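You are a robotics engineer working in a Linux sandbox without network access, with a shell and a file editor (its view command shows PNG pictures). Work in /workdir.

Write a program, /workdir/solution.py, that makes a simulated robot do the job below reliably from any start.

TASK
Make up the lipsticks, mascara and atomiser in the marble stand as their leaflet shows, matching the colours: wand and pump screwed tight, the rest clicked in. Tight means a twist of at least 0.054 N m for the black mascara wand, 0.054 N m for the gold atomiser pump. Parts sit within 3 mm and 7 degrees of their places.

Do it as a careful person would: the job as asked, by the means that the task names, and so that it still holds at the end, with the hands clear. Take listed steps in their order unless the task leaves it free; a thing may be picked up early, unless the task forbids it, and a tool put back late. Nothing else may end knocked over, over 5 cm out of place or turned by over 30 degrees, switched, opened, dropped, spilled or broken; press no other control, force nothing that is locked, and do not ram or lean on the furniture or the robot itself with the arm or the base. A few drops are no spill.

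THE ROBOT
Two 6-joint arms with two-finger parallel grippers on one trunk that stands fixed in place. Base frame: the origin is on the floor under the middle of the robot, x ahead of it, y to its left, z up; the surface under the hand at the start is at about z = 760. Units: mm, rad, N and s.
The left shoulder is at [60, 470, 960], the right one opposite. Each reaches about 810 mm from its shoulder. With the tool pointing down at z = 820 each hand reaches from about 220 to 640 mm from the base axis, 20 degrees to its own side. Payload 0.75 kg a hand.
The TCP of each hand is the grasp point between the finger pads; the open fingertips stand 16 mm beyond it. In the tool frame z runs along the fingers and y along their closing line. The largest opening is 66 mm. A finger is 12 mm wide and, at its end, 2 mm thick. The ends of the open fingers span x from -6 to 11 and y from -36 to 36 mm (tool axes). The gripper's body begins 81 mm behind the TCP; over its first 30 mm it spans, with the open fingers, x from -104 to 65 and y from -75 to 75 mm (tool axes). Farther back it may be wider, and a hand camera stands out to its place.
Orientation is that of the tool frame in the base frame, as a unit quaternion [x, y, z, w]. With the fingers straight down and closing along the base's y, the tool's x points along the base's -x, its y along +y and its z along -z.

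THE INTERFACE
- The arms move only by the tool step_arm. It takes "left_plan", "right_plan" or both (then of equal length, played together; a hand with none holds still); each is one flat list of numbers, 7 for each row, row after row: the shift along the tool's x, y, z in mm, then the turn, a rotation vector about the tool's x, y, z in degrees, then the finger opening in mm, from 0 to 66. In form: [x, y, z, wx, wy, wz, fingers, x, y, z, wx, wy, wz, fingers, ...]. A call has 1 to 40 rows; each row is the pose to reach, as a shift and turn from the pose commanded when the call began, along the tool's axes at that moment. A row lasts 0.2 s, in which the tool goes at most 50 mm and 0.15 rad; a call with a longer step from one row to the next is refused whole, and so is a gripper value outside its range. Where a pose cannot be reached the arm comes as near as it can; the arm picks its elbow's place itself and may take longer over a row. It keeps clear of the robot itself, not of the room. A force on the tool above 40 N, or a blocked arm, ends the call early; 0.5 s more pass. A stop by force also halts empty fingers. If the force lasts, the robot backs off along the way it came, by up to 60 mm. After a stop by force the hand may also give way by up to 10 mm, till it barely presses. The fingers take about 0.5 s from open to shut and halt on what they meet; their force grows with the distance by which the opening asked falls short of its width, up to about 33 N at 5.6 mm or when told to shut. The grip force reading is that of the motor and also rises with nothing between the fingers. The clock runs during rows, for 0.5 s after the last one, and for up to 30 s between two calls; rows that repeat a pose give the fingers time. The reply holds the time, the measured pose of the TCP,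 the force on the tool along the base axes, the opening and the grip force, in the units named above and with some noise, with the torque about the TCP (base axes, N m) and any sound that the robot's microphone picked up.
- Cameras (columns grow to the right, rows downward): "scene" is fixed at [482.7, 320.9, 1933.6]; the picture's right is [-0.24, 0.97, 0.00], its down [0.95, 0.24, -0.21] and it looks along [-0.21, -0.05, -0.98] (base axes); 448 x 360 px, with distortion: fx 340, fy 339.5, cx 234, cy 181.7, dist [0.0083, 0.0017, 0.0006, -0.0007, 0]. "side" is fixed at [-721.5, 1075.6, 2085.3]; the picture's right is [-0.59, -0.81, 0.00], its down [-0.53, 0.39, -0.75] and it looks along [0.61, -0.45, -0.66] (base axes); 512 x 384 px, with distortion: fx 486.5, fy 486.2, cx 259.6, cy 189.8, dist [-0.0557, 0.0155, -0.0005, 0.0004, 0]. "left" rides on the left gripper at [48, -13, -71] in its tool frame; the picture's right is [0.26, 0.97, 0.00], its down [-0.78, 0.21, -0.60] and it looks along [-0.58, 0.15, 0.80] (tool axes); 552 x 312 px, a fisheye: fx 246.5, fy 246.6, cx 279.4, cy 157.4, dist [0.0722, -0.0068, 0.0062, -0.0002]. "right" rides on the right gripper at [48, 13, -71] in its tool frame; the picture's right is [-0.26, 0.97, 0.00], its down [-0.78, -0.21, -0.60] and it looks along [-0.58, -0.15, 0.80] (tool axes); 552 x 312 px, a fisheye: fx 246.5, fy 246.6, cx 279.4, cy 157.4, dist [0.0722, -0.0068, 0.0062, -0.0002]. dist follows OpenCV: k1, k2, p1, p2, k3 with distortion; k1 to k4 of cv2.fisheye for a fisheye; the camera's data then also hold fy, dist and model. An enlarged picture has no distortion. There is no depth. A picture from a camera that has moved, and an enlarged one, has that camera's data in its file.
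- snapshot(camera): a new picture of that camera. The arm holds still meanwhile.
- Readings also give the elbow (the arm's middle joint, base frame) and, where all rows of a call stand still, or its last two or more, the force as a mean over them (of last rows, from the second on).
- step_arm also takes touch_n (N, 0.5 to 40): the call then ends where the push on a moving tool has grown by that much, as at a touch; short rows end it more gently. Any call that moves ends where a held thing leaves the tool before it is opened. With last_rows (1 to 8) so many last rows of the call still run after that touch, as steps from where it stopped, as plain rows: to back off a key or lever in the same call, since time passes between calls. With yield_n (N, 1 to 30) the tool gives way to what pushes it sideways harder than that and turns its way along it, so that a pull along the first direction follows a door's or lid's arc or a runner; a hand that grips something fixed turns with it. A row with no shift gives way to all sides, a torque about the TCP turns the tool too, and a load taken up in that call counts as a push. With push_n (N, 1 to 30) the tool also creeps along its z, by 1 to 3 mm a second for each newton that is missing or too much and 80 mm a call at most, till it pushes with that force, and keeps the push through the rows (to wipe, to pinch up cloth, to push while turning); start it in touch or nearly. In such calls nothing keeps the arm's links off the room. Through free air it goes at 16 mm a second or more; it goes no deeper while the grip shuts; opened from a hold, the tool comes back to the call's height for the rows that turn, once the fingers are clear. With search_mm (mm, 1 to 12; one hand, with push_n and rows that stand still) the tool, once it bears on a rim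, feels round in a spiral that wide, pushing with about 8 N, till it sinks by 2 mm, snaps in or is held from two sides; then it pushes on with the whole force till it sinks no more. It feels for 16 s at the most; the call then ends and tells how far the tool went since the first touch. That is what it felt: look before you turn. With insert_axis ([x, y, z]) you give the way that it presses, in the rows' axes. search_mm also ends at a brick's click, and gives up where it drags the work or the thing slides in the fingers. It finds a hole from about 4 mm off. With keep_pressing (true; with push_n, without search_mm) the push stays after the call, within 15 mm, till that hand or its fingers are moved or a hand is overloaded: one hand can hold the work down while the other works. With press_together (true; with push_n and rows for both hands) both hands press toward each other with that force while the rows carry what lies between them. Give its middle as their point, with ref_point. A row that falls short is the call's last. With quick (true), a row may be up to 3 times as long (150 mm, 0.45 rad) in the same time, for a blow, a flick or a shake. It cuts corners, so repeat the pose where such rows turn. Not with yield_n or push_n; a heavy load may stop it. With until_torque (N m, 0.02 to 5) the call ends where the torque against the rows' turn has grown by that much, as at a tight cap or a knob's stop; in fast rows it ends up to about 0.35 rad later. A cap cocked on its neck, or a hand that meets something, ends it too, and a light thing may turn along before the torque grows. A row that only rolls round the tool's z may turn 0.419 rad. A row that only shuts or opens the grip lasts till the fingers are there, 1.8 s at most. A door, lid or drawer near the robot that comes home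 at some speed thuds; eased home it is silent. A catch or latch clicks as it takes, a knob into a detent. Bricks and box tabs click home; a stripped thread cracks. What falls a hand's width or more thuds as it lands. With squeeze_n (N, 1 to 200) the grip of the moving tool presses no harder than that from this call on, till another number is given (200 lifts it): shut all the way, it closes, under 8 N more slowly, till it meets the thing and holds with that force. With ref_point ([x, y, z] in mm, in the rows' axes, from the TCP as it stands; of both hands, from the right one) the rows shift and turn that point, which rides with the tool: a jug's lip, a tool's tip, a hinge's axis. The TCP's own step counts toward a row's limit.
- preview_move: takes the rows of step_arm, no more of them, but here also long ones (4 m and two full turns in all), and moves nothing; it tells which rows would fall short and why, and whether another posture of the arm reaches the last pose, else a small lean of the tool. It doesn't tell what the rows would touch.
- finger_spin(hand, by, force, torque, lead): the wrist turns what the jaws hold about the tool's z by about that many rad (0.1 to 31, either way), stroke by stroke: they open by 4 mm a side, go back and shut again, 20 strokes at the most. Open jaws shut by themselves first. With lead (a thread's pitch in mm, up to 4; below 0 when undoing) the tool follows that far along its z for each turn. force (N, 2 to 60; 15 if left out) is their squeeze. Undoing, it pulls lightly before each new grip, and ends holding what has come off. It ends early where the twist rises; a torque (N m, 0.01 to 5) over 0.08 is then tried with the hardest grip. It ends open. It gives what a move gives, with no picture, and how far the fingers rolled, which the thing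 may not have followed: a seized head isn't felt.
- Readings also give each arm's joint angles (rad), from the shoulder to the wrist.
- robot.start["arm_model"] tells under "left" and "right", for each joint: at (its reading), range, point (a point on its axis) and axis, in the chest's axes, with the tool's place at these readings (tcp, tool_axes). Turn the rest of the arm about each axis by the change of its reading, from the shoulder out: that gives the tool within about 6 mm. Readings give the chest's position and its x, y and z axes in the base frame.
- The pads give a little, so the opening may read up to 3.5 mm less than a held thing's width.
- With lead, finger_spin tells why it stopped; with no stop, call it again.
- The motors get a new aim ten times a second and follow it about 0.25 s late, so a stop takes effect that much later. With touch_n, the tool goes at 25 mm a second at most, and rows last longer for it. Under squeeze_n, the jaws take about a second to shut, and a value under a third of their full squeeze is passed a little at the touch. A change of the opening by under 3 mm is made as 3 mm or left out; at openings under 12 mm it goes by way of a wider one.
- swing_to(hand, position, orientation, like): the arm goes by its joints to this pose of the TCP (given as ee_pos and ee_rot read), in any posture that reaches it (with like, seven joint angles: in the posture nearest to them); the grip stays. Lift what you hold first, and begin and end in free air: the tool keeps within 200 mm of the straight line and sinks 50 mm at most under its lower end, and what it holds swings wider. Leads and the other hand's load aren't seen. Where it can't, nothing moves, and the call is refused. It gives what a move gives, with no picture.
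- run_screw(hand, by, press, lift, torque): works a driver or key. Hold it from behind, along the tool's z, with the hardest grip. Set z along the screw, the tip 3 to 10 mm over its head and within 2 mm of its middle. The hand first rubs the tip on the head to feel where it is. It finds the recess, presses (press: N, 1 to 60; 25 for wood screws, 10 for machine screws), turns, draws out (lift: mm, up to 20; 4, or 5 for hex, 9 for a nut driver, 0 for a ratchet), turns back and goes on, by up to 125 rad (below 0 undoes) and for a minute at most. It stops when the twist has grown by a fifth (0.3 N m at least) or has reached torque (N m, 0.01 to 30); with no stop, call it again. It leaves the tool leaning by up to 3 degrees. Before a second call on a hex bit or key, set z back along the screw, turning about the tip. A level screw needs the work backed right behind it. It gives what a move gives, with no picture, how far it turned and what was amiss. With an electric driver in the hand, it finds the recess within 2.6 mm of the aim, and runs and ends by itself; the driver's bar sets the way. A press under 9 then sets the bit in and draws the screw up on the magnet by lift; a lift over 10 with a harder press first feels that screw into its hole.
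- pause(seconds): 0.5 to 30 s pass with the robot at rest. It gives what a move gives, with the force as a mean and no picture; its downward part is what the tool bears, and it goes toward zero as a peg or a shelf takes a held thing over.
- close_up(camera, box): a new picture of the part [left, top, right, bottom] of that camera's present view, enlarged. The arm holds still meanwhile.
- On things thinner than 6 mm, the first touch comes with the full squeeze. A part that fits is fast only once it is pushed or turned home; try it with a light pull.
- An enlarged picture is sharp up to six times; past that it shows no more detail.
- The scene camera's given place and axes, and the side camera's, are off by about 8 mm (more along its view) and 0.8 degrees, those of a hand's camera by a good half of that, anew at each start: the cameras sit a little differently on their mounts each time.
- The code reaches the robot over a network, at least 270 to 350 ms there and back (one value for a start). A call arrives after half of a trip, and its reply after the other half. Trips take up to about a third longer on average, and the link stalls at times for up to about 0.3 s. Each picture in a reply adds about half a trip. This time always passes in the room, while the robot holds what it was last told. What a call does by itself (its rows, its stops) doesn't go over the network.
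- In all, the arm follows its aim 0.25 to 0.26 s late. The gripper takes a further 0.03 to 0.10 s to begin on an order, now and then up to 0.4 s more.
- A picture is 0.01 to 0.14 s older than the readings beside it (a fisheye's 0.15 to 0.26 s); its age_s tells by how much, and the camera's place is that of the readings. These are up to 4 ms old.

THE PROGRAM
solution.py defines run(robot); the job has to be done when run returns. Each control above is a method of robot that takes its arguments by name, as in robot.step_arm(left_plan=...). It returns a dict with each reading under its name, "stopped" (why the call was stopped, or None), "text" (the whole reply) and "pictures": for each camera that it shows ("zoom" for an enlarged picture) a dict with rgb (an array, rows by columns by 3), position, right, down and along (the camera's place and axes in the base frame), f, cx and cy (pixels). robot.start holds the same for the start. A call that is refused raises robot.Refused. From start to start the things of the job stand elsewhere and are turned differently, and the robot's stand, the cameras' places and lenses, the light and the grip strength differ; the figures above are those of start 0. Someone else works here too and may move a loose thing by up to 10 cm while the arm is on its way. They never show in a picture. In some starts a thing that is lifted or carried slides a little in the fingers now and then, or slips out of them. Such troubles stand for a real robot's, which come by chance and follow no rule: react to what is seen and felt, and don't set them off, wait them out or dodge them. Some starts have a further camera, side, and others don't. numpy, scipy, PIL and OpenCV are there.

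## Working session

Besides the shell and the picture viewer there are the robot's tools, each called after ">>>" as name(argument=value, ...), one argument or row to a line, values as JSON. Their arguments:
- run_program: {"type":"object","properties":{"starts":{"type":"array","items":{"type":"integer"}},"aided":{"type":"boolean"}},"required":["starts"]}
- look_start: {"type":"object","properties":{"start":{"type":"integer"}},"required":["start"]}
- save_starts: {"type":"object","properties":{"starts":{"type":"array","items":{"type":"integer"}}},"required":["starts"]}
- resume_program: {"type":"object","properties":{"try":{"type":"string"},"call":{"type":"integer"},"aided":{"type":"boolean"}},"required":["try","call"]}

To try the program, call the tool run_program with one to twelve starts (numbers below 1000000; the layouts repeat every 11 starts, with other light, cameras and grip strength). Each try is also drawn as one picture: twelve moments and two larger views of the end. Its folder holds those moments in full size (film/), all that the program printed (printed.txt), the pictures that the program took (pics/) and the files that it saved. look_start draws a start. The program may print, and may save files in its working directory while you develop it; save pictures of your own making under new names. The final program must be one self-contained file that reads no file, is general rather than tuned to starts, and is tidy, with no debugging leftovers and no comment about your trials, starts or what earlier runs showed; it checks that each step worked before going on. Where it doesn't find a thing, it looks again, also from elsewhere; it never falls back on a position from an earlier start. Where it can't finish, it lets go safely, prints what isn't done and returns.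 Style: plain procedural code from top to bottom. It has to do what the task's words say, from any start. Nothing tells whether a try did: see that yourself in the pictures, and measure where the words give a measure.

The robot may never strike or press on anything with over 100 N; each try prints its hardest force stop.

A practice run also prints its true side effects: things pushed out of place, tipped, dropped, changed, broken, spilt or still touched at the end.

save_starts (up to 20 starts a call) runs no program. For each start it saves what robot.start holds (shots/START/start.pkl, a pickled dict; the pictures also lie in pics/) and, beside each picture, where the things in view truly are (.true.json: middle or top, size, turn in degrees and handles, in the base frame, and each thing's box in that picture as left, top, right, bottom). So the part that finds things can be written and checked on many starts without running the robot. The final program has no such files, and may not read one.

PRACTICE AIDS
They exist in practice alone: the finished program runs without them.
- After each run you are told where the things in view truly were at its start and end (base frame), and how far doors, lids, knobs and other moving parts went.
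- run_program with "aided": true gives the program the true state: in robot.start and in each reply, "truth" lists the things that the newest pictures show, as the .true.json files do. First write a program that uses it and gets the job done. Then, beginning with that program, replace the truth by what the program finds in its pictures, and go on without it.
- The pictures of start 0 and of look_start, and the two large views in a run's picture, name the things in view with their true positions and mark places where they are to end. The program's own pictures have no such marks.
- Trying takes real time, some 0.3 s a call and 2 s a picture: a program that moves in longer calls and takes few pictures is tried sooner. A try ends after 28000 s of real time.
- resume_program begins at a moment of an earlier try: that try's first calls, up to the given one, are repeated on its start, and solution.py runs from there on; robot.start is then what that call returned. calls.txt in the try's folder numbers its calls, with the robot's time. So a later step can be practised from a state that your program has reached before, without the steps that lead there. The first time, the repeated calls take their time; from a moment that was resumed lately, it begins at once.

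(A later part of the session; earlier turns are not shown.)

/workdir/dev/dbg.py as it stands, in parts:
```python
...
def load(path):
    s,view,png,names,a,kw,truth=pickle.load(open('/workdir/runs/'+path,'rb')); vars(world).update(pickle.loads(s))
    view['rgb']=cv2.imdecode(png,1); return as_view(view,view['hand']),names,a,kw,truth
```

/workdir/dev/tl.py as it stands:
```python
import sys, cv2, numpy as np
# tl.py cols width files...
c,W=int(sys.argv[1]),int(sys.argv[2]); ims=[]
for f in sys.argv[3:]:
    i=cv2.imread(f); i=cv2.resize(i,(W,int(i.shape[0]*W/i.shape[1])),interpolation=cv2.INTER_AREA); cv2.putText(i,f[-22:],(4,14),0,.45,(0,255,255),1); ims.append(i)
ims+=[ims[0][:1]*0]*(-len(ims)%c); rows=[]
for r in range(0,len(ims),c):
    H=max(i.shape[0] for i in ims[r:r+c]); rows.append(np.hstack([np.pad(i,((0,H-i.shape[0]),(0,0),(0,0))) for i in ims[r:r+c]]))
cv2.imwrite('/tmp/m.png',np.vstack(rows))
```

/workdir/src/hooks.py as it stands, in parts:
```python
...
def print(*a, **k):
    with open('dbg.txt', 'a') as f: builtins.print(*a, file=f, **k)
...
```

>>> run_program(
  starts=[3,4,5,6],
  aided=true,
)

```text
start 3: the program ran to its end; ended at 467 s after 268 calls; force stops 7, the hardest at 44 N; side effects: ts tube is still touched; ts tube does not stay where it was left; picture: runs/019_start3/film.png
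truly, at the start (base frame, mm): marble stand middle [465.0, 187.0, 777.0], turned -93.0 degrees; red lipstick case middle [366.0, -104.0, 784.0], turned -104.0 degrees; purple lipstick case middle [507.0, -20.0, 784.0], turned -104.0 degrees; black mascara barrel middle [492.0, -77.0, 795.0], turned -104.0 degrees; teal atomiser flask middle [408.0, -175.0, 796.0], turned -104.0 degrees; red lipstick refill middle [436.0, -62.0, 795.0], turned -104.0 degrees; purple lipstick refill middle [380.0, -48.0, 795.0], turned -104.0 degrees; red lipstick cover middle [394.0, 8.0, 786.0], turned -104.0 degrees; purple lipstick cover middle [451.0, -6.0, 786.0], turned -104.0 degrees; white mascara neck middle [351.0, -160.0, 775.0], turned -104.0 degrees; black mascara wand middle [478.0, -133.0, 825.0], turned -104.0 degrees; gold atomiser pump middle [464.0, -189.0, 820.0], turned -104.0 degrees; teal atomiser cover middle [422.0, -119.0, 776.0], turned -104.0 degrees; refill block middle [431.0, -91.0, 794.0], turned -104.0 degrees; eye pencil middle [719.0, 82.0, 835.0], turned -89.0 degrees; slim lipstick cap middle [736.0, 157.0, 828.0], turned 170.0 degrees
truly, at the end (base frame, mm): marble stand middle [463.0, 188.0, 777.0], turned -92.0 degrees; red lipstick case middle [466.0, 278.0, 791.0], turned -1.0 degrees; purple lipstick case middle [464.0, 218.0, 791.0], turned -92.0 degrees; black mascara barrel middle [463.0, 158.0, 819.0], turned -2.0 degrees; teal atomiser flask middle [408.0, -175.0, 796.0], turned -104.0 degrees; red lipstick refill middle [436.0, -63.0, 795.0], turned -104.0 degrees; purple lipstick refill middle [380.0, -48.0, 795.0], turned -104.0 degrees; red lipstick cover middle [394.0, 8.0, 786.0], turned -104.0 degrees; purple lipstick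 cover middle [450.0, -7.0, 786.0], turned -104.0 degrees; white mascara neck middle [351.0, -161.0, 775.0], turned -104.0 degrees; black mascara wand middle [478.0, -133.0, 825.0], turned -104.0 degrees; gold atomiser pump middle [464.0, -189.0, 820.0], turned -104.0 degrees; teal atomiser cover middle [422.0, -119.0, 776.0], turned -104.0 degrees; refill block middle [431.0, -91.0, 794.0], turned -104.0 degrees; eye pencil middle [719.0, 82.0, 835.0], turned -89.0 degrees; slim lipstick cap middle [736.0, 157.0, 828.0], turned 170.0 degrees
EXC Trouble('the barrel does not go in')

start 4: the program ran to its end; ended at 384 s after 219 calls; force stops 0; side effects: ts red refill is still touched; picture: runs/019_start4/film.png
truly, at the start (base frame, mm): marble stand middle [458.0, 171.0, 777.0], turned -83.0 degrees; red lipstick case middle [317.0, -118.0, 784.0], turned -94.0 degrees; purple lipstick case middle [441.0, -10.0, 784.0], turned -94.0 degrees; black mascara barrel middle [437.0, -68.0, 795.0], turned -94.0 degrees; teal atomiser flask middle [371.0, -180.0, 796.0], turned -94.0 degrees; red lipstick refill middle [379.0, -64.0, 795.0], turned -94.0 degrees; purple lipstick refill middle [321.0, -60.0, 795.0], turned -94.0 degrees; red lipstick cover middle [325.0, -3.0, 786.0], turned -94.0 degrees; purple lipstick cover middle [383.0, -6.0, 786.0], turned -94.0 degrees; white mascara neck middle [313.0, -176.0, 775.0], turned -94.0 degrees; black mascara wand middle [433.0, -126.0, 825.0], turned -94.0 degrees; gold atomiser pump middle [429.0, -184.0, 820.0], turned -94.0 degrees; teal atomiser cover middle [375.0, -122.0, 776.0], turned -94.0 degrees; refill block middle [379.0, -93.0, 794.0], turned -94.0 degrees
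truly, at the end (base frame, mm): marble stand middle [458.0, 171.0, 777.0], turned -83.0 degrees; red lipstick case middle [446.0, 261.0, 791.0], turned 7.0 degrees; purple lipstick case middle [454.0, 201.0, 791.0], turned -83.0 degrees; black mascara barrel middle [462.0, 142.0, 802.0], turned 7.0 degrees; teal atomiser flask middle [469.0, 82.0, 803.0], turned 7.0 degrees; red lipstick refill middle [447.0, 261.0, 821.0], turned -24.0 degrees; purple lipstick refill middle [321.0, -61.0, 795.0], turned -94.0 degrees; red lipstick cover middle [325.0, -3.0, 786.0], turned -94.0 degrees; purple lipstick cover middle [382.0, -7.0, 786.0], turned -94.0 degrees; white mascara neck middle [313.0, -177.0, 775.0], turned -94.0 degrees; black mascara wand middle [433.0, -127.0, 825.0], turned -94.0 degrees; gold atomiser pump middle [429.0, -185.0, 820.0], turned -94.0 degrees; teal atomiser cover middle [375.0, -123.0, 776.0], turned -94.0 degrees; refill block middle [379.0, -94.0, 794.0], turned -94.0 degrees; make-up set leaflet middle [476.0, 565.0, 893.0], turned -77.0 degrees; eye pencil middle [719.0, 82.0, 835.0], turned -89.0 degrees
EXC TypeError('run_path() takes 2 positional arguments but 3 were given')

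start 5: the program ran to its end; ended at 432 s after 257 calls; force stops 1, the hardest at 40 N; side effects: none; picture: runs/019_start5/film.png
truly, at the start (base frame, mm): marble stand middle [474.0, 163.0, 777.0], turned -112.0 degrees; red lipstick case middle [361.0, -145.0, 784.0], turned -78.0 degrees; purple lipstick case middle [450.0, -7.0, 784.0], turned -78.0 degrees; black mascara barrel middle [463.0, -63.0, 795.0], turned -78.0 degrees; teal atomiser flask middle [430.0, -189.0, 796.0], turned -78.0 degrees; red lipstick refill middle [406.0, -76.0, 795.0], turned -78.0 degrees; purple lipstick refill middle [349.0, -88.0, 795.0], turned -78.0 degrees; red lipstick cover middle [337.0, -31.0, 786.0], turned -78.0 degrees; purple lipstick cover middle [394.0, -19.0, 786.0], turned -78.0 degrees; white mascara neck middle [374.0, -201.0, 775.0], turned -78.0 degrees; black mascara wand middle [475.0, -120.0, 825.0], turned -78.0 degrees; gold atomiser pump middle [487.0, -177.0, 820.0], turned -78.0 degrees; teal atomiser cover middle [418.0, -132.0, 776.0], turned -78.0 degrees; refill block middle [414.0, -104.0, 794.0], turned -78.0 degrees; eye pencil middle [719.0, 82.0, 835.0], turned -89.0 degrees
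truly, at the end (base frame, mm): marble stand middle [474.0, 163.0, 777.0], turned -112.0 degrees; red lipstick case middle [508.0, 246.0, 791.0], turned -23.0 degrees; purple lipstick case middle [485.0, 191.0, 791.0], turned -22.0 degrees; black mascara barrel middle [462.0, 136.0, 802.0], turned -22.0 degrees; teal atomiser flask middle [439.0, 80.0, 803.0], turned -22.0 degrees; red lipstick refill middle [345.0, 49.0, 790.0], turned -60.0 degrees; purple lipstick refill middle [349.0, -89.0, 795.0], turned -78.0 degrees; red lipstick cover middle [336.0, -32.0, 786.0], turned -78.0 degrees; purple lipstick cover middle [393.0, -20.0, 786.0], turned -78.0 degrees; white mascara neck middle [373.0, -202.0, 775.0], turned -78.0 degrees; black mascara wand middle [474.0, -121.0, 825.0], turned -78.0 degrees; gold atomiser pump middle [487.0, -177.0, 820.0], turned -78.0 degrees; teal atomiser cover middle [418.0, -133.0, 776.0], turned -78.0 degrees; refill block middle [413.0, -104.0, 794.0], turned -78.0 degrees; eye pencil middle [719.0, 82.0, 835.0], turned -89.0 degrees; lip crayon middle [744.0, 83.0, 827.0], turned -91.0 degrees
EXC Trouble('the left hand missed the red refill')

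start 6: the program ran to its end; ended at 152 s after 90 calls; force stops 0; side effects: none; picture: runs/019_start6/film.png
truly, at the start (base frame, mm): marble stand middle [485.0, 178.0, 777.0], turned -108.0 degrees; red lipstick case middle [342.0, -108.0, 784.0], turned -104.0 degrees; purple lipstick case middle [483.0, -23.0, 784.0], turned -104.0 degrees; black mascara barrel middle [469.0, -79.0, 795.0], turned -104.0 degrees; teal atomiser flask middle [385.0, -178.0, 796.0], turned -104.0 degrees; red lipstick refill middle [413.0, -65.0, 795.0], turned -104.0 degrees; purple lipstick refill middle [356.0, -52.0, 795.0], turned -104.0 degrees; red lipstick cover middle [370.0, 5.0, 786.0], turned -104.0 degrees; purple lipstick cover middle [426.0, -9.0, 786.0], turned -104.0 degrees; white mascara neck middle [329.0, -164.0, 775.0], turned -104.0 degrees; black mascara wand middle [455.0, -136.0, 825.0], turned -104.0 degrees; gold atomiser pump middle [441.0, -192.0, 820.0], turned -104.0 degrees; teal atomiser cover middle [399.0, -122.0, 776.0], turned -104.0 degrees; refill block middle [408.0, -94.0, 794.0], turned -104.0 degrees; eye pencil middle [719.0, 82.0, 835.0], turned -89.0 degrees
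truly, at the end (base frame, mm): marble stand middle [485.0, 178.0, 777.0], turned -108.0 degrees; red lipstick case middle [513.0, 263.0, 791.0], turned -18.0 degrees; purple lipstick case middle [297.0, 115.0, 779.0], turned -116.0 degrees; black mascara barrel middle [469.0, -80.0, 795.0], turned -104.0 degrees; teal atomiser flask middle [385.0, -179.0, 796.0], turned -104.0 degrees; red lipstick refill middle [412.0, -66.0, 795.0], turned -104.0 degrees; purple lipstick refill middle [356.0, -52.0, 795.0], turned -104.0 degrees; red lipstick cover middle [370.0, 4.0, 786.0], turned -104.0 degrees; purple lipstick cover middle [426.0, -10.0, 786.0], turned -104.0 degrees; white mascara neck middle [329.0, -165.0, 775.0], turned -104.0 degrees; black mascara wand middle [455.0, -136.0, 825.0], turned -104.0 degrees; gold atomiser pump middle [441.0, -192.0, 820.0], turned -104.0 degrees; teal atomiser cover middle [399.0, -122.0, 776.0], turned -104.0 degrees; refill block middle [407.0, -95.0, 794.0], turned -104.0 degrees; eye pencil middle [719.0, 82.0, 835.0], turned -89.0 degrees; lip crayon middle [744.0, 83.0, 827.0], turned -91.0 degrees
EXC Trouble('the left hand missed the purple case')
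```

```bash
cd /workdir/runs; grep -v "^  fit" 019_start3/dbg.txt | cut -c1-220 | head -120
```

```text
== MARK surveyed call 24
grasp red case right [8.15 1.57 0.26]
at grasp [ 0.02  1.15 -0.61  0.   -0.   -0.  ]
in hand [11.34  0.36 39.88] 22.8
set down [-0.41  1.06  0.05  0.    0.01 -0.  ]
grasp red case left [9.98 0.   0.  ]
at grasp [-0.5  -0.22  0.77  0.    0.   -0.  ]
in hand [ 2.08  0.54 39.81] 22.8
   !!! MOVED #52 lipstick cap [738.0, 206.0, 806.0] 174.0 -> [737.0, 181.0, 816.0] 172.0 0
   !!! MOVED #53 lipstick cap [737.0, 181.0, 816.0] 172.0 -> [738.0, 206.0, 806.0] 174.0 0
   !!! MOVED #53 lipstick cap [738.0, 206.0, 806.0] 174.0 -> [737.0, 181.0, 816.0] 172.0 0
== MARK hover red case call 53
   !!! MOVED #54 lipstick cap [737.0, 181.0, 816.0] 172.0 -> [738.0, 206.0, 806.0] 174.0 0
   !!! MOVED #54 lipstick cap [738.0, 206.0, 806.0] 174.0 -> [737.0, 181.0, 816.0] 172.0 0
   !!! MOVED #55 lipstick cap [737.0, 181.0, 816.0] 172.0 -> [738.0, 206.0, 806.0] 174.0 0
   !!! MOVED #55 lipstick cap [738.0, 206.0, 806.0] 174.0 -> [737.0, 181.0, 816.0] 172.0 0
   !!! MOVED #56 lipstick cap [737.0, 181.0, 816.0] 172.0 -> [738.0, 206.0, 806.0] 174.0 0
   !!! MOVED #56 lipstick cap [738.0, 206.0, 806.0] 174.0 -> [737.0, 181.0, 816.0] 172.0 0
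   !!! MOVED #57 lipstick cap [737.0, 181.0, 816.0] 172.0 -> [738.0, 206.0, 806.0] 174.0 0
   !!! MOVED #57 lipstick cap [738.0, 206.0, 806.0] 174.0 -> [737.0, 181.0, 816.0] 172.0 0
   !!! MOVED #58 lipstick cap [737.0, 181.0, 816.0] 172.0 -> [738.0, 206.0, 806.0] 174.0 0
   !!! MOVED #58 lipstick cap [738.0, 206.0, 806.0] 174.0 -> [737.0, 181.0, 816.0] 172.0 0
   !!! MOVED #59 lipstick cap [737.0, 181.0, 816.0] 172.0 -> [738.0, 206.0, 806.0] 174.0 0
   !!! MOVED #59 lipstick cap [738.0, 206.0, 806.0] 174.0 -> [737.0, 181.0, 816.0] 172.0 0
   !!! MOVED #60 lipstick cap [737.0, 181.0, 816.0] 172.0 -> [738.0, 206.0, 806.0] 174.0 0
   !!! MOVED #60 lipstick cap [738.0, 206.0, 806.0] 174.0 -> [737.0, 181.0, 816.0] 172.0 0
  aimed red case [ 0.1   0.59 37.57] 0.1
   !!! MOVED #61 lipstick cap [737.0, 181.0, 816.0] 172.0 -> [738.0, 206.0, 806.0] 174.0 0
   !!! MOVED #61 lipstick cap [738.0, 206.0, 806.0] 174.0 -> [737.0, 181.0, 816.0] 172.0 0
  lowered [ 0.43  0.54 29.01]
   !!! MOVED #62 lipstick cap [737.0, 181.0, 816.0] 172.0 -> [738.0, 206.0, 806.0] 174.0 0
   !!! MOVED #62 lipstick cap [738.0, 206.0, 806.0] 174.0 -> [737.0, 181.0, 816.0] 172.0 0
  lowered [ 0.74  0.27 19.44]
   !!! MOVED #63 lipstick cap [737.0, 181.0, 816.0] 172.0 -> [738.0, 206.0, 806.0] 174.0 0
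   !!! MOVED #63 lipstick cap [738.0, 206.0, 806.0] 174.0 -> [737.0, 181.0, 816.0] 172.0 0
  lowered [ 0.64  0.45 17.09]
   !!! MOVED #64 lipstick cap [737.0, 181.0, 816.0] 172.0 -> [738.0, 206.0, 806.0] 174.0 0
   !!! MOVED #64 lipstick cap [738.0, 206.0, 806.0] 174.0 -> [737.0, 181.0, 816.0] 172.0 0
   !!! MOVED #65 lipstick cap [737.0, 181.0, 816.0] 172.0 -> [738.0, 206.0, 806.0] 174.0 0
   !!! MOVED #65 lipstick cap [738.0, 206.0, 806.0] 174.0 -> [737.0, 181.0, 816.0] 172.0 0
  aimed red case [-0.11 -0.57 22.86] 0.3
   !!! MOVED #66 lipstick cap [737.0, 181.0, 816.0] 172.0 -> [738.0, 206.0, 806.0] 174.0 0
   !!! MOVED #66 lipstick cap [738.0, 206.0, 806.0] 174.0 -> [737.0, 181.0, 816.0] 172.0 0
  lowered [ 0.81  0.1  17.82]
   !!! MOVED #67 lipstick cap [737.0, 181.0, 816.0] 172.0 -> [738.0, 206.0, 806.0] 174.0 0
   !!! MOVED #67 lipstick cap [738.0, 206.0, 806.0] 174.0 -> [737.0, 181.0, 816.0] 172.0 0
   !!! MOVED #68 lipstick cap [737.0, 181.0, 816.0] 172.0 -> [738.0, 206.0, 806.0] 174.0 0
   !!! MOVED #68 lipstick cap [738.0, 206.0, 806.0] 174.0 -> [737.0, 181.0, 816.0] 172.0 0
   !!! MOVED #69 lipstick cap [737.0, 181.0, 816.0] 172.0 -> [738.0, 206.0, 806.0] 174.0 0
   !!! MOVED #69 lipstick cap [738.0, 206.0, 806.0] 174.0 -> [737.0, 181.0, 816.0] 172.0 0
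   !!! MOVED #70 lipstick cap [737.0, 181.0, 816.0] 172.0 -> [738.0, 206.0, 806.0] 174.0 0
   !!! MOVED #70 lipstick cap [738.0, 206.0, 806.0] 174.0 -> [737.0, 181.0, 816.0] 172.0 0
   !!! MOVED #71 lipstick cap [737.0, 181.0, 816.0] 172.0 -> [738.0, 206.0, 806.0] 174.0 0
   !!! MOVED #71 lipstick cap [738.0, 206.0, 806.0] 174.0 -> [737.0, 181.0, 816.0] 172.0 0
   !!! MOVED #72 lipstick cap [737.0, 181.0, 816.0] 172.0 -> [738.0, 206.0, 806.0] 174.0 0
   !!! MOVED #72 lipstick cap [738.0, 206.0, 806.0] 174.0 -> [737.0, 181.0, 816.0] 172.0 0
   !!! MOVED #73 lipstick cap [737.0, 181.0, 816.0] 172.0 -> [738.0, 206.0, 806.0] 174.0 0
   !!! MOVED #73 lipstick cap [738.0, 206.0, 806.0] 174.0 -> [737.0, 181.0, 816.0] 172.0 0
   #73 step_arm TEXT ['stops so far: 1, the hardest at 43 N', 'stopped in row 6 (left hand): the force on the tool passed its limit at 43 N (the readings are from after the ']
  aimed red case [-0.8   6.16 32.94] 1.4
   !!! MOVED #74 lipstick cap [737.0, 181.0, 816.0] 172.0 -> [738.0, 206.0, 806.0] 174.0 0
   !!! MOVED #74 lipstick cap [738.0, 206.0, 806.0] 174.0 -> [737.0, 181.0, 816.0] 172.0 0
  lowered [-0.77  6.72 32.86]
   !!! MOVED #75 lipstick cap [737.0, 181.0, 816.0] 172.0 -> [738.0, 206.0, 806.0] 174.0 0
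   !!! MOVED #75 lipstick cap [738.0, 206.0, 806.0] 174.0 -> [737.0, 181.0, 816.0] 172.0 0
   !!! MOVED #76 lipstick cap [737.0, 181.0, 816.0] 172.0 -> [738.0, 206.0, 806.0] 174.0 0
   !!! MOVED #76 lipstick cap [738.0, 206.0, 806.0] 174.0 -> [737.0, 181.0, 816.0] 172.0 0
   !!! MOVED #77 lipstick cap [737.0, 181.0, 816.0] 172.0 -> [738.0, 206.0, 806.0] 174.0 0
   !!! MOVED #77 lipstick cap [738.0, 206.0, 806.0] 174.0 -> [737.0, 181.0, 816.0] 172.0 0
   !!! MOVED #78 lipstick cap [737.0, 181.0, 816.0] 172.0 -> [738.0, 206.0, 806.0] 174.0 0
   !!! MOVED #78 lipstick cap [738.0, 206.0, 806.0] 174.0 -> [737.0, 181.0, 816.0] 172.0 0
   #78 step_arm TEXT ['stops so far: 2, the hardest at 43 N', 'stopped in row 6 (left hand): the force on the tool passed its limit at 41 N (the readings are from after the ']
   !!! MOVED #79 lipstick cap [737.0, 181.0, 816.0] 172.0 -> [738.0, 206.0, 806.0] 174.0 0
   !!! MOVED #79 lipstick cap [738.0, 206.0, 806.0] 174.0 -> [737.0, 181.0, 816.0] 172.0 0
   !!! MOVED #80 lipstick cap [737.0, 181.0, 816.0] 172.0 -> [738.0, 206.0, 806.0] 174.0 0
   !!! MOVED #80 lipstick cap [738.0, 206.0, 806.0] 174.0 -> [737.0, 181.0, 816.0] 172.0 0
   !!! MOVED #81 lipstick cap [737.0, 181.0, 816.0] 172.0 -> [738.0, 206.0, 806.0] 174.0 0
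   !!! MOVED #81 lipstick cap [738.0, 206.0, 806.0] 174.0 -> [737.0, 181.0, 816.0] 172.0 0
   #81 step_arm TEXT ['stops so far: 3, the hardest at 44 N', 'stopped in row 5 (left hand): the force on the tool passed its limit at 44 N (the readings are from after the ']
  aimed red case [-0.55  3.96 32.76] 0.8
   !!! MOVED #82 lipstick cap [737.0, 181.0, 816.0] 172.0 -> [738.0, 206.0, 806.0] 174.0 0
   !!! MOVED #82 lipstick cap [738.0, 206.0, 806.0] 174.0 -> [737.0, 181.0, 816.0] 172.0 0
  lowered [-0.78  4.57 32.62]
   !!! MOVED #83 lipstick cap [737.0, 181.0, 816.0] 172.0 -> [738.0, 206.0, 806.0] 174.0 0
   !!! MOVED #83 lipstick cap [738.0, 206.0, 806.0] 174.0 -> [737.0, 181.0, 816.0] 172.0 0
   !!! MOVED #84 lipstick cap [737.0, 181.0, 816.0] 172.0 -> [738.0, 206.0, 806.0] 174.0 0
   !!! MOVED #84 lipstick cap [738.0, 206.0, 806.0] 174.0 -> [737.0, 181.0, 816.0] 172.0 0
   !!! MOVED #85 lipstick cap [737.0, 181.0, 816.0] 172.0 -> [738.0, 206.0, 806.0] 174.0 0
   !!! MOVED #85 lipstick cap [738.0, 206.0, 806.0] 174.0 -> [737.0, 181.0, 816.0] 172.0 0
   !!! MOVED #86 lipstick cap [737.0, 181.0, 816.0] 172.0 -> [738.0, 206.0, 806.0] 174.0 0
   !!! MOVED #86 lipstick cap [738.0, 206.0, 806.0] 174.0 -> [737.0, 181.0, 816.0] 172.0 0
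  aimed red case [ 0.7  -0.22 23.97] 0.1
   !!! MOVED #87 lipstick cap [737.0, 181.0, 816.0] 172.0 -> [738.0, 206.0, 806.0] 174.0 0
   !!! MOVED #87 lipstick cap [738.0, 206.0, 806.0] 174.0 -> [737.0, 181.0, 816.0] 172.0 0
  lowered [ 0.73 -0.17 18.11]
   !!! MOVED #88 lipstick cap [737.0, 181.0, 816.0] 172.0 -> [738.0, 206.0, 806.0] 174.0 0
   !!! MOVED #88 lipstick cap [738.0, 206.0, 806.0] 174.0 -> [737.0, 181.0, 816.0] 172.0 0
   !!! MOVED #89 lipstick cap [737.0, 181.0, 816.0] 172.0 -> [738.0, 206.0, 806.0] 174.0 0
   !!! MOVED #89 lipstick cap [738.0, 206.0, 806.0] 174.0 -> [737.0, 181.0, 816.0] 172.0 0
   !!! MOVED #90 lipstick cap [737.0, 181.0, 816.0] 172.0 -> [738.0, 206.0, 806.0] 174.0 0
   !!! MOVED #90 lipstick cap [738.0, 206.0, 806.0] 174.0 -> [737.0, 181.0, 816.0] 172.0 0
   !!! MOVED #91 lipstick cap [737.0, 181.0, 816.0] 172.0 -> [738.0, 206.0, 806.0] 174.0 0
   !!! MOVED #91 lipstick cap [738.0, 206.0, 806.0] 174.0 -> [737.0, 181.0, 816.0] 172.0 0
   !!! MOVED #92 lipstick cap [737.0, 181.0, 816.0] 172.0 -> [738.0, 206.0, 806.0] 174.0 0
   !!! MOVED #92 lipstick cap [738.0, 206.0, 806.0] 174.0 -> [737.0, 181.0, 816.0] 172.0 0
   !!! MOVED #93 lipstick cap [737.0, 181.0, 816.0] 172.0 -> [738.0, 206.0, 806.0] 174.0 0
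   !!! MOVED #93 lipstick cap [738.0, 206.0, 806.0] 174.0 -> [737.0, 181.0, 816.0] 172.0 0
   !!! MOVED #94 lipstick cap [737.0, 181.0, 816.0] 172.0 -> [738.0, 206.0, 806.0] 174.0 0
   !!! MOVED #94 lipstick cap [738.0, 206.0, 806.0] 174.0 -> [737.0, 181.0, 816.0] 172.0 0
  aimed red case [ 0.21 -1.66 21.8 ] 0.2
   !!! MOVED #95 lipstick cap [737.0, 181.0, 816.0] 172.0 -> [738.0, 206.0, 806.0] 174.0 0
   !!! MOVED #95 lipstick cap [738.0, 206.0, 806.0] 174.0 -> [737.0, 181.0, 816.0] 172.0 0
  lowered [ 0.37 -1.39 18.44]
   !!! MOVED #96 lipstick cap [737.0, 181.0, 816.0] 172.0 -> [738.0, 206.0, 806.0] 174.0 0
   !!! MOVED #96 lipstick cap [738.0, 206.0, 806.0] 174.0 -> [737.0, 181.0, 816.0] 172.0 0
   !!! MOVED #97 lipstick cap [737.0, 181.0, 816.0] 172.0 -> [738.0, 206.0, 806.0] 174.0 0
   !!! MOVED #97 lipstick cap [738.0, 206.0, 806.0] 174.0 -> [737.0, 181.0, 816.0] 172.0 0
   !!! MOVED #98 lipstick cap [737.0, 181.0, 816.0] 172.0 -> [738.0, 206.0, 806.0] 174.0 0
   !!! MOVED #98 lipstick cap [738.0, 206.0, 806.0] 174.0 -> [737.0, 181.0, 816.0] 172.0 0
   !!! MOVED #99 lipstick cap [737.0, 181.0, 816.0] 172.0 -> [738.0, 206.0, 806.0] 174.0 0
```

```bash
cd /workdir/runs; tail -22 019_start5/dbg.txt | cut -c1-220; echo; tail -22 019_start6/dbg.txt | cut -c1-220
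```

```text
in hand [12.69  0.77 46.18] 14.6
  fit 68 #238 right z1.0 red refill(14) all 0.67 own 0.69 moved [ 0.15 -0.05  0.23] [-0.02  0.3   0.  ]
set down [-4.47  1.14 -1.16 -0.01 -0.    0.01]
  fit 69 #242 right z1.0 barrel(13) all 0.66 own 0.56 moved [0.05 0.07 0.13] [ 0.01 -0.02 -0.03]
  fit 70 #242 right z1.0 red refill(1) all 0.36 own 0.36 moved [ 0.95 -2.06  0.01] [-0.01 -0.   -0.01]
   #243 step_arm TEXT ['stops so far: 1, the hardest at 40 N', 'stopped in row 6 (right hand): the force on the tool passed its limit at 40 N (the readings are from after the']
grasp red refill left [9.97 0.52 0.  ]
  fit 71 #245 left z1.0 barrel(13) all 0.06 own 0.13 moved [-0.68  0.05 -0.14] [0.02 0.1  0.01]
  fit 72 #245 left z1.0 red refill(1) all 0.00 own 0.00 moved [0. 0. 0.] [-0. -0.  0.]
  fit 73 #247 left z1.0 red refill(14) all 0.04 own 0.00 moved [-0.03  0.03  0.  ] [0. 0. 0.]
at grasp [ -69.32  -28.16 -110.33    0.01    0.01   -0.11]
Traceback (most recent call last):
  File "solution.py", line 1070, in run
    try: experiment(Proxy(robot))
         ~~~~~~~~~~^^^^^^^^^^^^^^
  File "solution.py", line 1080, in experiment
    grasp('left', name, choose_hold('left', name, (0,))); lift('left', name)
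    ~~~~~^^^^^^^^^^^^^^^^^^^^^^^^^^^^^^^^^^^^^^^^^^^^^^^
  File "solution.py", line 871, in grasp
    raise Trouble(f'the {hand} hand missed the {name}')
<run_path>.Trouble: the left hand missed the red refill


   !!! MOVED #83 lipstick cap [737.0, 181.0, 816.0] 172.0 -> [738.0, 206.0, 806.0] 174.0 0
   !!! MOVED #83 lipstick cap [738.0, 206.0, 806.0] 174.0 -> [737.0, 181.0, 816.0] 172.0 0
  fit 24 #83 right z1.0 red case(13) all 0.67 own 0.62 moved [ 0.13 -0.02 -0.12] [-0.01  0.02 -0.04]
  fit 25 #83 right z1.0 purple case(1) all 0.72 own 0.72 moved [ 1.39 -0.05  0.04] [-0.04  0.01 -1.17]
   !!! MOVED #84 lipstick cap [737.0, 181.0, 816.0] 172.0 -> [738.0, 206.0, 806.0] 174.0 0
   !!! MOVED #84 lipstick cap [738.0, 206.0, 806.0] 174.0 -> [737.0, 181.0, 816.0] 172.0 0
grasp purple case left [9.97 1.57 0.  ]
  fit 26 #86 left z1.0 red case(13) all 0.76 own 0.55 moved [0.91 0.27 0.55] [-0.   -0.09 -0.06]
  fit 27 #86 left z1.0 purple case(1) all 0.04 own 0.04 moved [-0.   -0.01  0.01] [-0. -0. -0.]
  fit 28 #88 left z1.0 purple case(14) all 0.49 own 0.08 moved [-0.17 -0.17  0.23] [-0.01  0.   -0.03]
at grasp [-0.46 -0.61  0.2   0.    0.    0.  ]
Traceback (most recent call last):
  File "solution.py", line 1070, in run
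    try: experiment(Proxy(robot))
         ~~~~~~~~~~^^^^^^^^^^^^^^
  File "solution.py", line 1080, in experiment
    grasp('left', name, choose_hold('left', name, (0,))); lift('left', name)
    ~~~~~^^^^^^^^^^^^^^^^^^^^^^^^^^^^^^^^^^^^^^^^^^^^^^^
  File "solution.py", line 871, in grasp
    raise Trouble(f'the {hand} hand missed the {name}')
<run_path>.Trouble: the left hand missed the purple case
```

```bash
cd /workdir/runs; grep -v "MOVED.*lipstick cap" 019_start6/dbg.txt | grep -E "MOVED|lowered|seated|set down|TEXT" | cut -c1-200; echo ---5; grep -v "MOVED.*lipstick cap" 019_start5/dbg.txt | grep -E "MOVED|seated|set down|TEXT" | cut -c1-200; grep -E "aimed|lowered" 019_start5/dbg.txt | cut -c1-60 | head -12 | paste - - -; echo ---4;  grep -v "MOVED.*lipstick cap" 019_start4/dbg.txt | grep -E "MOVED|seated|set down|TEXT|aimed|lowered" | cut -c1-100 | paste - - -; echo ---3; grep -v "MOVED.*lipstick cap" 019_start3/dbg.txt | grep -E "MOVED|seated|set down"| cut -c1-200; cd ../dev; python3 tl.py 2 760 ../runs/019_start6/fits/025.jpg ../runs/019_start6/fits/027.jpg ../runs/019_start5/fits/068.jpg ../runs/019_start5/fits/070.jpg ../runs/019_start5/fits/071.jpg ../runs/019_start3/fits/018.jpg
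```

```text
set down [-0.94 -0.56 -0.12 -0.    0.   -0.01]
  lowered [-0.01  0.27 30.35]
  lowered [ 0.16  0.9  22.94]
  lowered [-0.2   0.03 15.88]
  lowered [-0.16  0.42 12.48]
seated red case [ 0.08  0.08 11.36] [([513.0, 263.0, 791.0], 0)]
set down [-0.74 -1.31  0.44 -0.01  0.   -0.  ]
---5
set down [-1.3  -0.49  0.5   0.    0.   -0.  ]
seated red case [ 0.06  0.15 11.41] [([508.0, 246.0, 791.0], 0)]
set down [-0.92  0.35  0.19 -0.    0.   -0.  ]
seated purple case [-0.15  0.01 11.05] [([485.0, 191.0, 791.0], 0)]
set down [ 0.61  0.64 -0.42 -0.    0.   -0.  ]
seated barrel [-0.07 -0.04 11.05] [([462.0, 136.0, 802.0], 0)]
set down [ 1.04  0.21 -1.6  -0.    0.01 -0.  ]
seated flask [-0.07 -0.06 10.48] [([439.0, 80.0, 803.0], 0)]
set down [-4.47  1.14 -1.16 -0.01 -0.    0.01]
   #243 step_arm TEXT ['stops so far: 1, the hardest at 40 N', 'stopped in row 6 (right hand): the force on the tool passed its limit at 40 N (the readings are from after the']
  aimed red case [-0.58  0.34 36.17] 0.4	  lowered [-0.69  0.86 29.79]	  lowered [-0.54  1.05 22.83]
  lowered [-0.56  1.12 17.7 ]	  lowered [-0.68  1.3  17.52]	  aimed red case [-0.7   0.13 20.86] 0.2
  lowered [-0.44  0.67 18.17]	  aimed red case [-0.05 -0.37 22.02] 0.2	  lowered [ 0.37 -0.03 12.43]
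  aimed purple case [-0.45 -0.12 36.68] 0.1	  lowered [-1.34  0.6  29.68]	  lowered [-0.67  0.88 21.76]
---4
set down [ 1.31 -1.01  0.   -0.    0.01 -0.01]	  aimed red case [ 0.5   0.4  37.59] 0.2	  lowered [-0.36 -0.14 28.49]
  lowered [-0.3  -0.02 19.12]	  lowered [-0.26 -0.03 11.38]	seated red case [-0.05 -0.07 11.31] [([447.0, 260.0, 791.0], 0)]
set down [ 0.88 -0.12  1.78  0.   -0.    0.  ]	  aimed purple case [-0.14  0.12 37.1 ] 0.3	  lowered [-0.9  -0.21 28.84]
  lowered [-0.52 -0.11 20.29]	  lowered [-0.74  0.27 11.33]	seated purple case [-0.19 -0.03 11.1 ] [([454.0, 201.0, 791.0], 0)]
set down [ 0.05  0.14 -0.01  0.    0.    0.  ]	  aimed barrel [-0.08  0.   36.98] 0.1	  lowered [-0.38 -0.2  28.89]
  lowered [ 0.07  0.2  19.75]	  lowered [-0.19  0.47 12.08]	seated barrel [-0.06  0.   12.63] [([462.0, 142.0, 802.0], 0)]
set down [ 0.14  0.83  1.14  0.    0.   -0.  ]	  aimed flask [ 0.42  0.56 37.9 ] 0.1	  lowered [-0.73 -0.08 29.03]
  lowered [-0.67  0.4  19.37]	  lowered [-0.43  0.38 10.85]	seated flask [-0.15 -0.07 11.51] [([469.0, 82.0, 803.0], 0)]
set down [ 0.53 -1.3  -0.2  -0.    0.01 -0.  ]	  aimed red refill [ 0.58 -0.28 41.27] 0.4	  lowered [-0.19  0.84 32.65]
  lowered [ 0.75  0.18 23.68]	  lowered [ 0.16  0.75 16.97]	
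---3
set down [-0.41  1.06  0.05  0.    0.01 -0.  ]
seated red case [-0.15 -0.04 11.56] [([466.0, 278.0, 791.0], 0)]
set down [ 0.93 -0.12  0.81  0.   -0.01  0.  ]
seated purple case [-0.   -0.03 11.1 ] [([464.0, 218.0, 791.0], 0)]
set down [ 0.11  1.17 -0.35  0.01  0.01 -0.  ]
```

View /tmp/m.png

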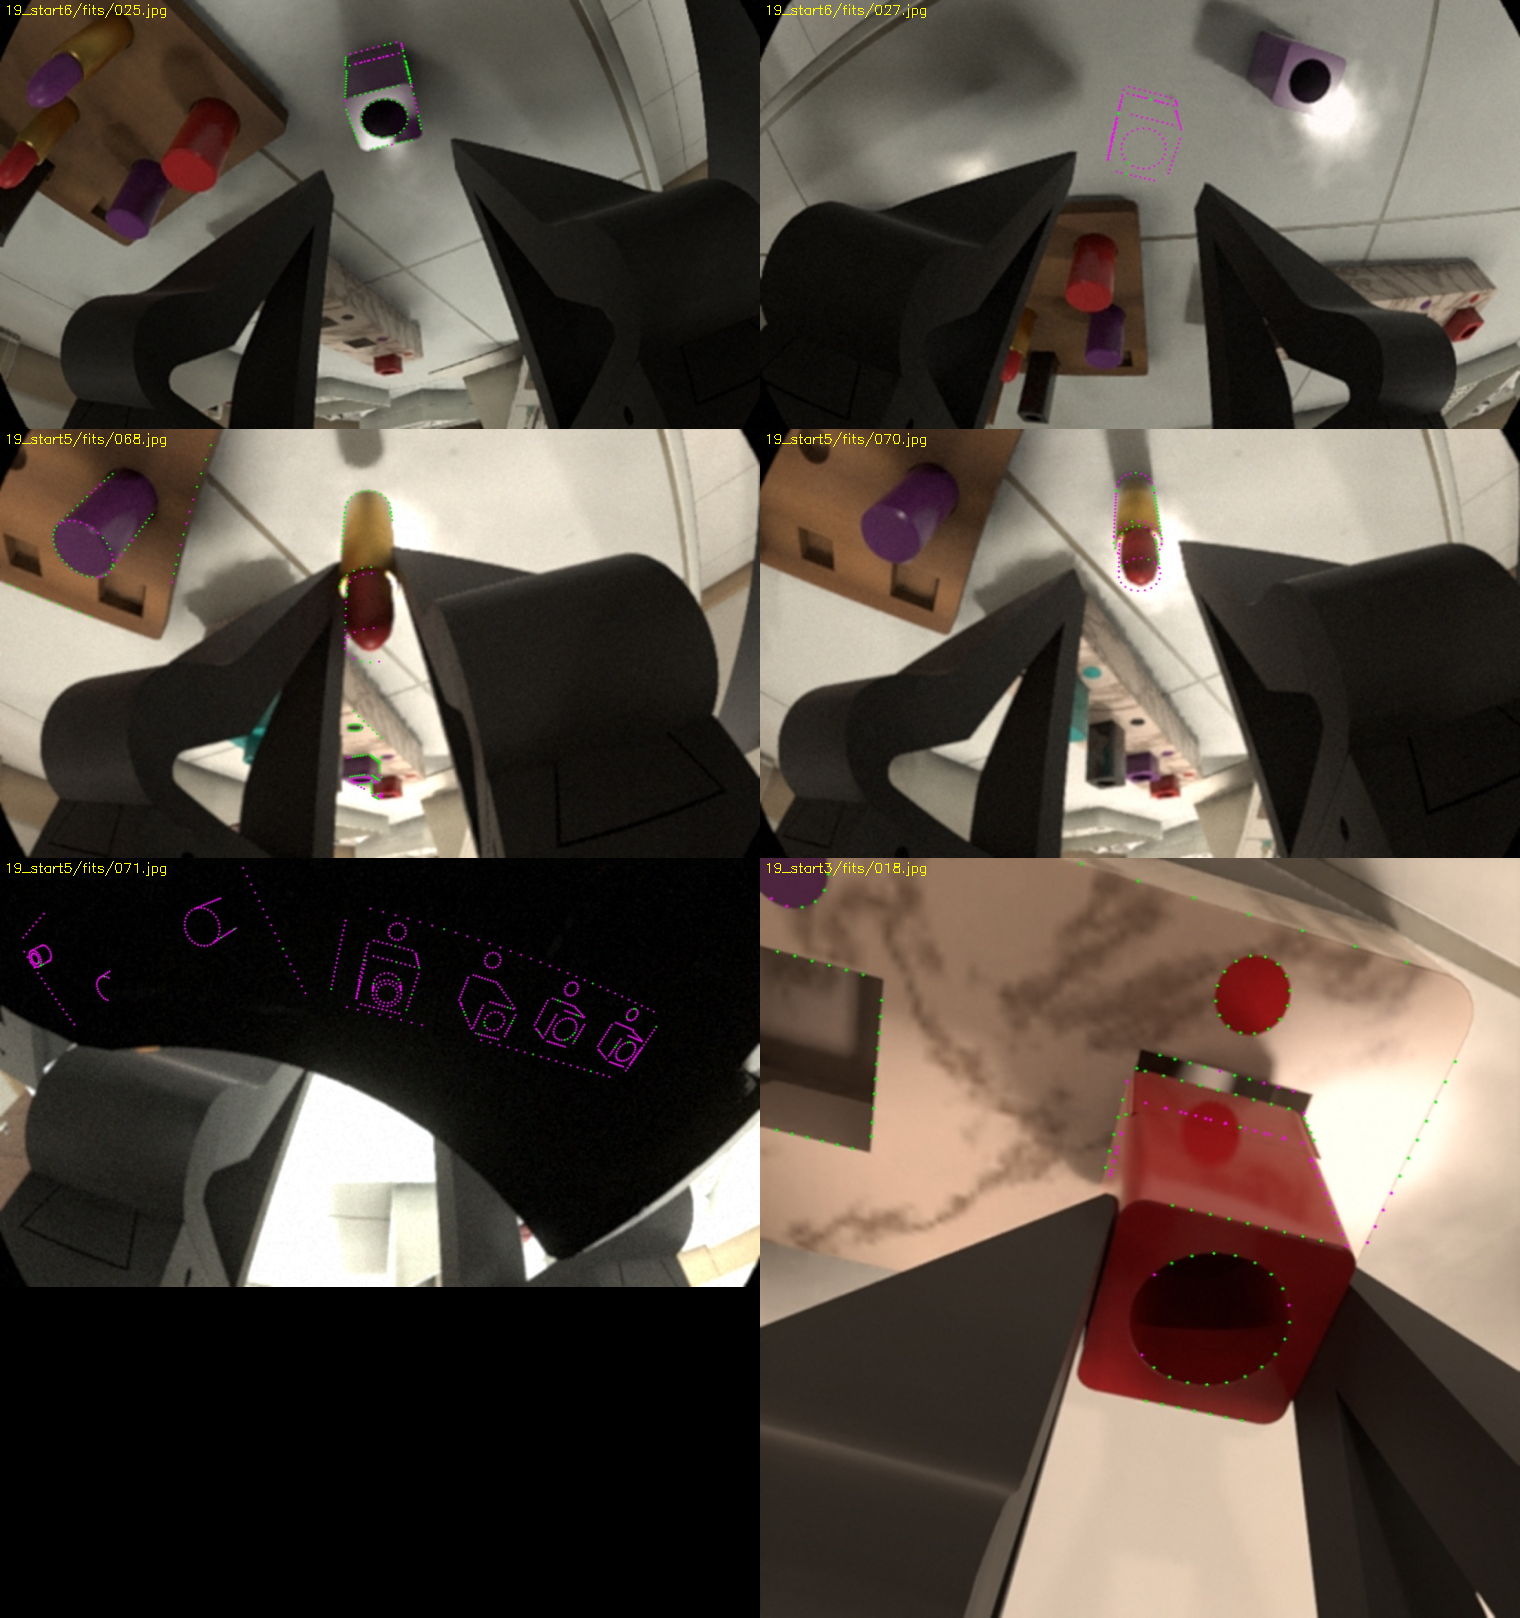

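```bash
cd /workdir/runs; grep -v "MOVED" 019_start3/dbg.txt | sed -n '/hover barrel/,$p' | grep -v "^  fit" | cut -c1-90 | head -30 | paste - -; echo;  grep -v "MOVED" 019_start5/dbg.txt | grep -E "aimed|lowered" | cut -c1-60 | tail -n +10 | paste - - -; grep -v "MOVED" 019_start3/dbg.txt | sed -n '/hover purple case/,/done purple/p' | grep -E "aimed|lowered" | paste - - -; python3 - <<'E'
import pickle
log=pickle.load(open('019_start5/log.pkl','rb'))
for n,k,kw,r in log:
    if 240<=n<=245 and k=='step_arm': print(n,r['left_ee_pos'],r['right_ee_pos'],r['left_ft_force'],r['right_ft_force'],r['stopped'],[l for l in r['text'].split('\n') if not l.startswith(('left_','right_','chest','clock'))][:3])
E
```

```text
== MARK hover barrel call 198	  aimed barrel [-0.28 -0.57 36.58] 0.3
  lowered [ 0.87 -0.32 30.49]	  lowered [ 1.01  1.07 29.01]
  aimed barrel [ 2.31 -0.81 34.29] 0.1	  lowered [ 2.63 -0.25 34.09]
  aimed barrel [-0.54  0.04 32.34] 0.1	  lowered [-0.63  0.1  28.99]
  aimed barrel [-1.04  0.27 33.27] 0.2	  lowered [-0.47  0.74 29.58]
  aimed barrel [ 0.21 -0.21 33.26] 0.3	  lowered [-0.3  -0.09 29.41]
  aimed barrel [ 0.15 -0.87 32.53] 0.1	  lowered [ 0.74 -0.24 29.33]
  aimed barrel [-0.45 -1.7  31.37] 0.2	  lowered [-0.4  -1.74 30.11]
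  aimed barrel [-0.09 -1.35 33.9 ] 0.2	  lowered [ 0.37 -0.44 29.74]
  aimed barrel [ 0.24 -1.61 34.61] 0.4	  lowered [ 0.11 -0.44 29.71]
  aimed barrel [-0.51  0.15 32.83] 0.3	  lowered [-0.18  0.21 29.54]
Traceback (most recent call last):	  File "solution.py", line 1070, in run
  File "solution.py", line 1081, in experiment	    insert(name); move('left', aloft(pose_of('left'))); mark('done ' + name)
    ~~~~~~^^^^^^	  File "solution.py", line 1008, in insert

  aimed purple case [-0.45 -0.12 36.68] 0.1	  lowered [-1.34  0.6  29.68]	  lowered [-0.67  0.88 21.76]
  lowered [-0.85  1.35 17.14]	  lowered [-0.87  1.5  17.1 ]	  aimed purple case [-0.09  0.19 20.84] 0.1
  lowered [-0.22  0.14 13.34]	  aimed barrel [-1.12 -0.84 36.95] 0.3	  lowered [-1.06  0.59 28.87]
  lowered [-1.02  1.   28.62]	  aimed barrel [-0.43  0.32 30.92] 0.5	  lowered [-0.14  0.46 27.01]
  aimed barrel [-1.01 -0.09 31.67] 0.0	  lowered [-0.82  0.38 28.72]	  aimed barrel [-0.69  0.88 32.21] 0.0
  lowered [-0.13  0.3  23.96]	  lowered [-0.25  0.3  15.8 ]	  lowered [-0.13  0.29 11.75]
  aimed flask [ 0.18 -0.65 37.31] 0.2	  lowered [ 0.09  0.09 29.13]	  lowered [ 0.4   1.25 22.04]
  lowered [ 0.19  0.42 13.59]		
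  aimed purple case [-0.27  0.75 35.16] 0.1	  lowered [ 0.25  0.88 30.81]	  lowered [ 0.32  1.02 23.81]
  lowered [ 0.19  0.99 17.12]	  lowered [ 0.19  0.31 11.52]	
240 [444.7, 80.7, 907.2] [341.6, 55.6, 805.7] [2.4, -2.2, -1.7] [-2.4, -4.8, 1.2] None ["right joints allow a turn about the tool's z of: [2.793, -3.142]"]
241 [444.5, 80.2, 910.0] [340.7, 51.6, 837.8] [1.0, -0.5, 2.0] [0.0, 0.7, -9.5] None ["right joints allow a turn about the tool's z of: [2.793, -3.142]"]
243 [445.7, 79.1, 920.6] [338.1, 34.9, 852.9] [4.1, -4.3, 1.1] [-5.5, -9.8, -1.5] stopped in row 6 (right hand): the force on the tool passed its limit at 40 N (the readings are from after the stop) (hand on the other arm); the commanded pose is now the measured one ["right joints allow a turn about the tool's z of: [2.793, -3.142]", 'stops so far: 1, the hardest at 40 N', 'stopped in row 6 (right hand): the force on the tool passed its limit at 40 N (the readings are from after the stop) (hand on the other arm); the commanded pose is now the measured one']
244 [422.9, 82.6, 917.7] [323.7, 40.6, 848.8] [12.6, -1.4, 7.0] [-6.8, -8.6, -4.8] None ['left hand out of reach, approached as far as the arm can: row 4 (row 4: the arm would meet the other arm; short by 23.0 mm and 0.035 rad)', "left joints allow a turn about the tool's z of: [0.0, 0.0]", 'stops so far: 1, the hardest at 40 N']
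```

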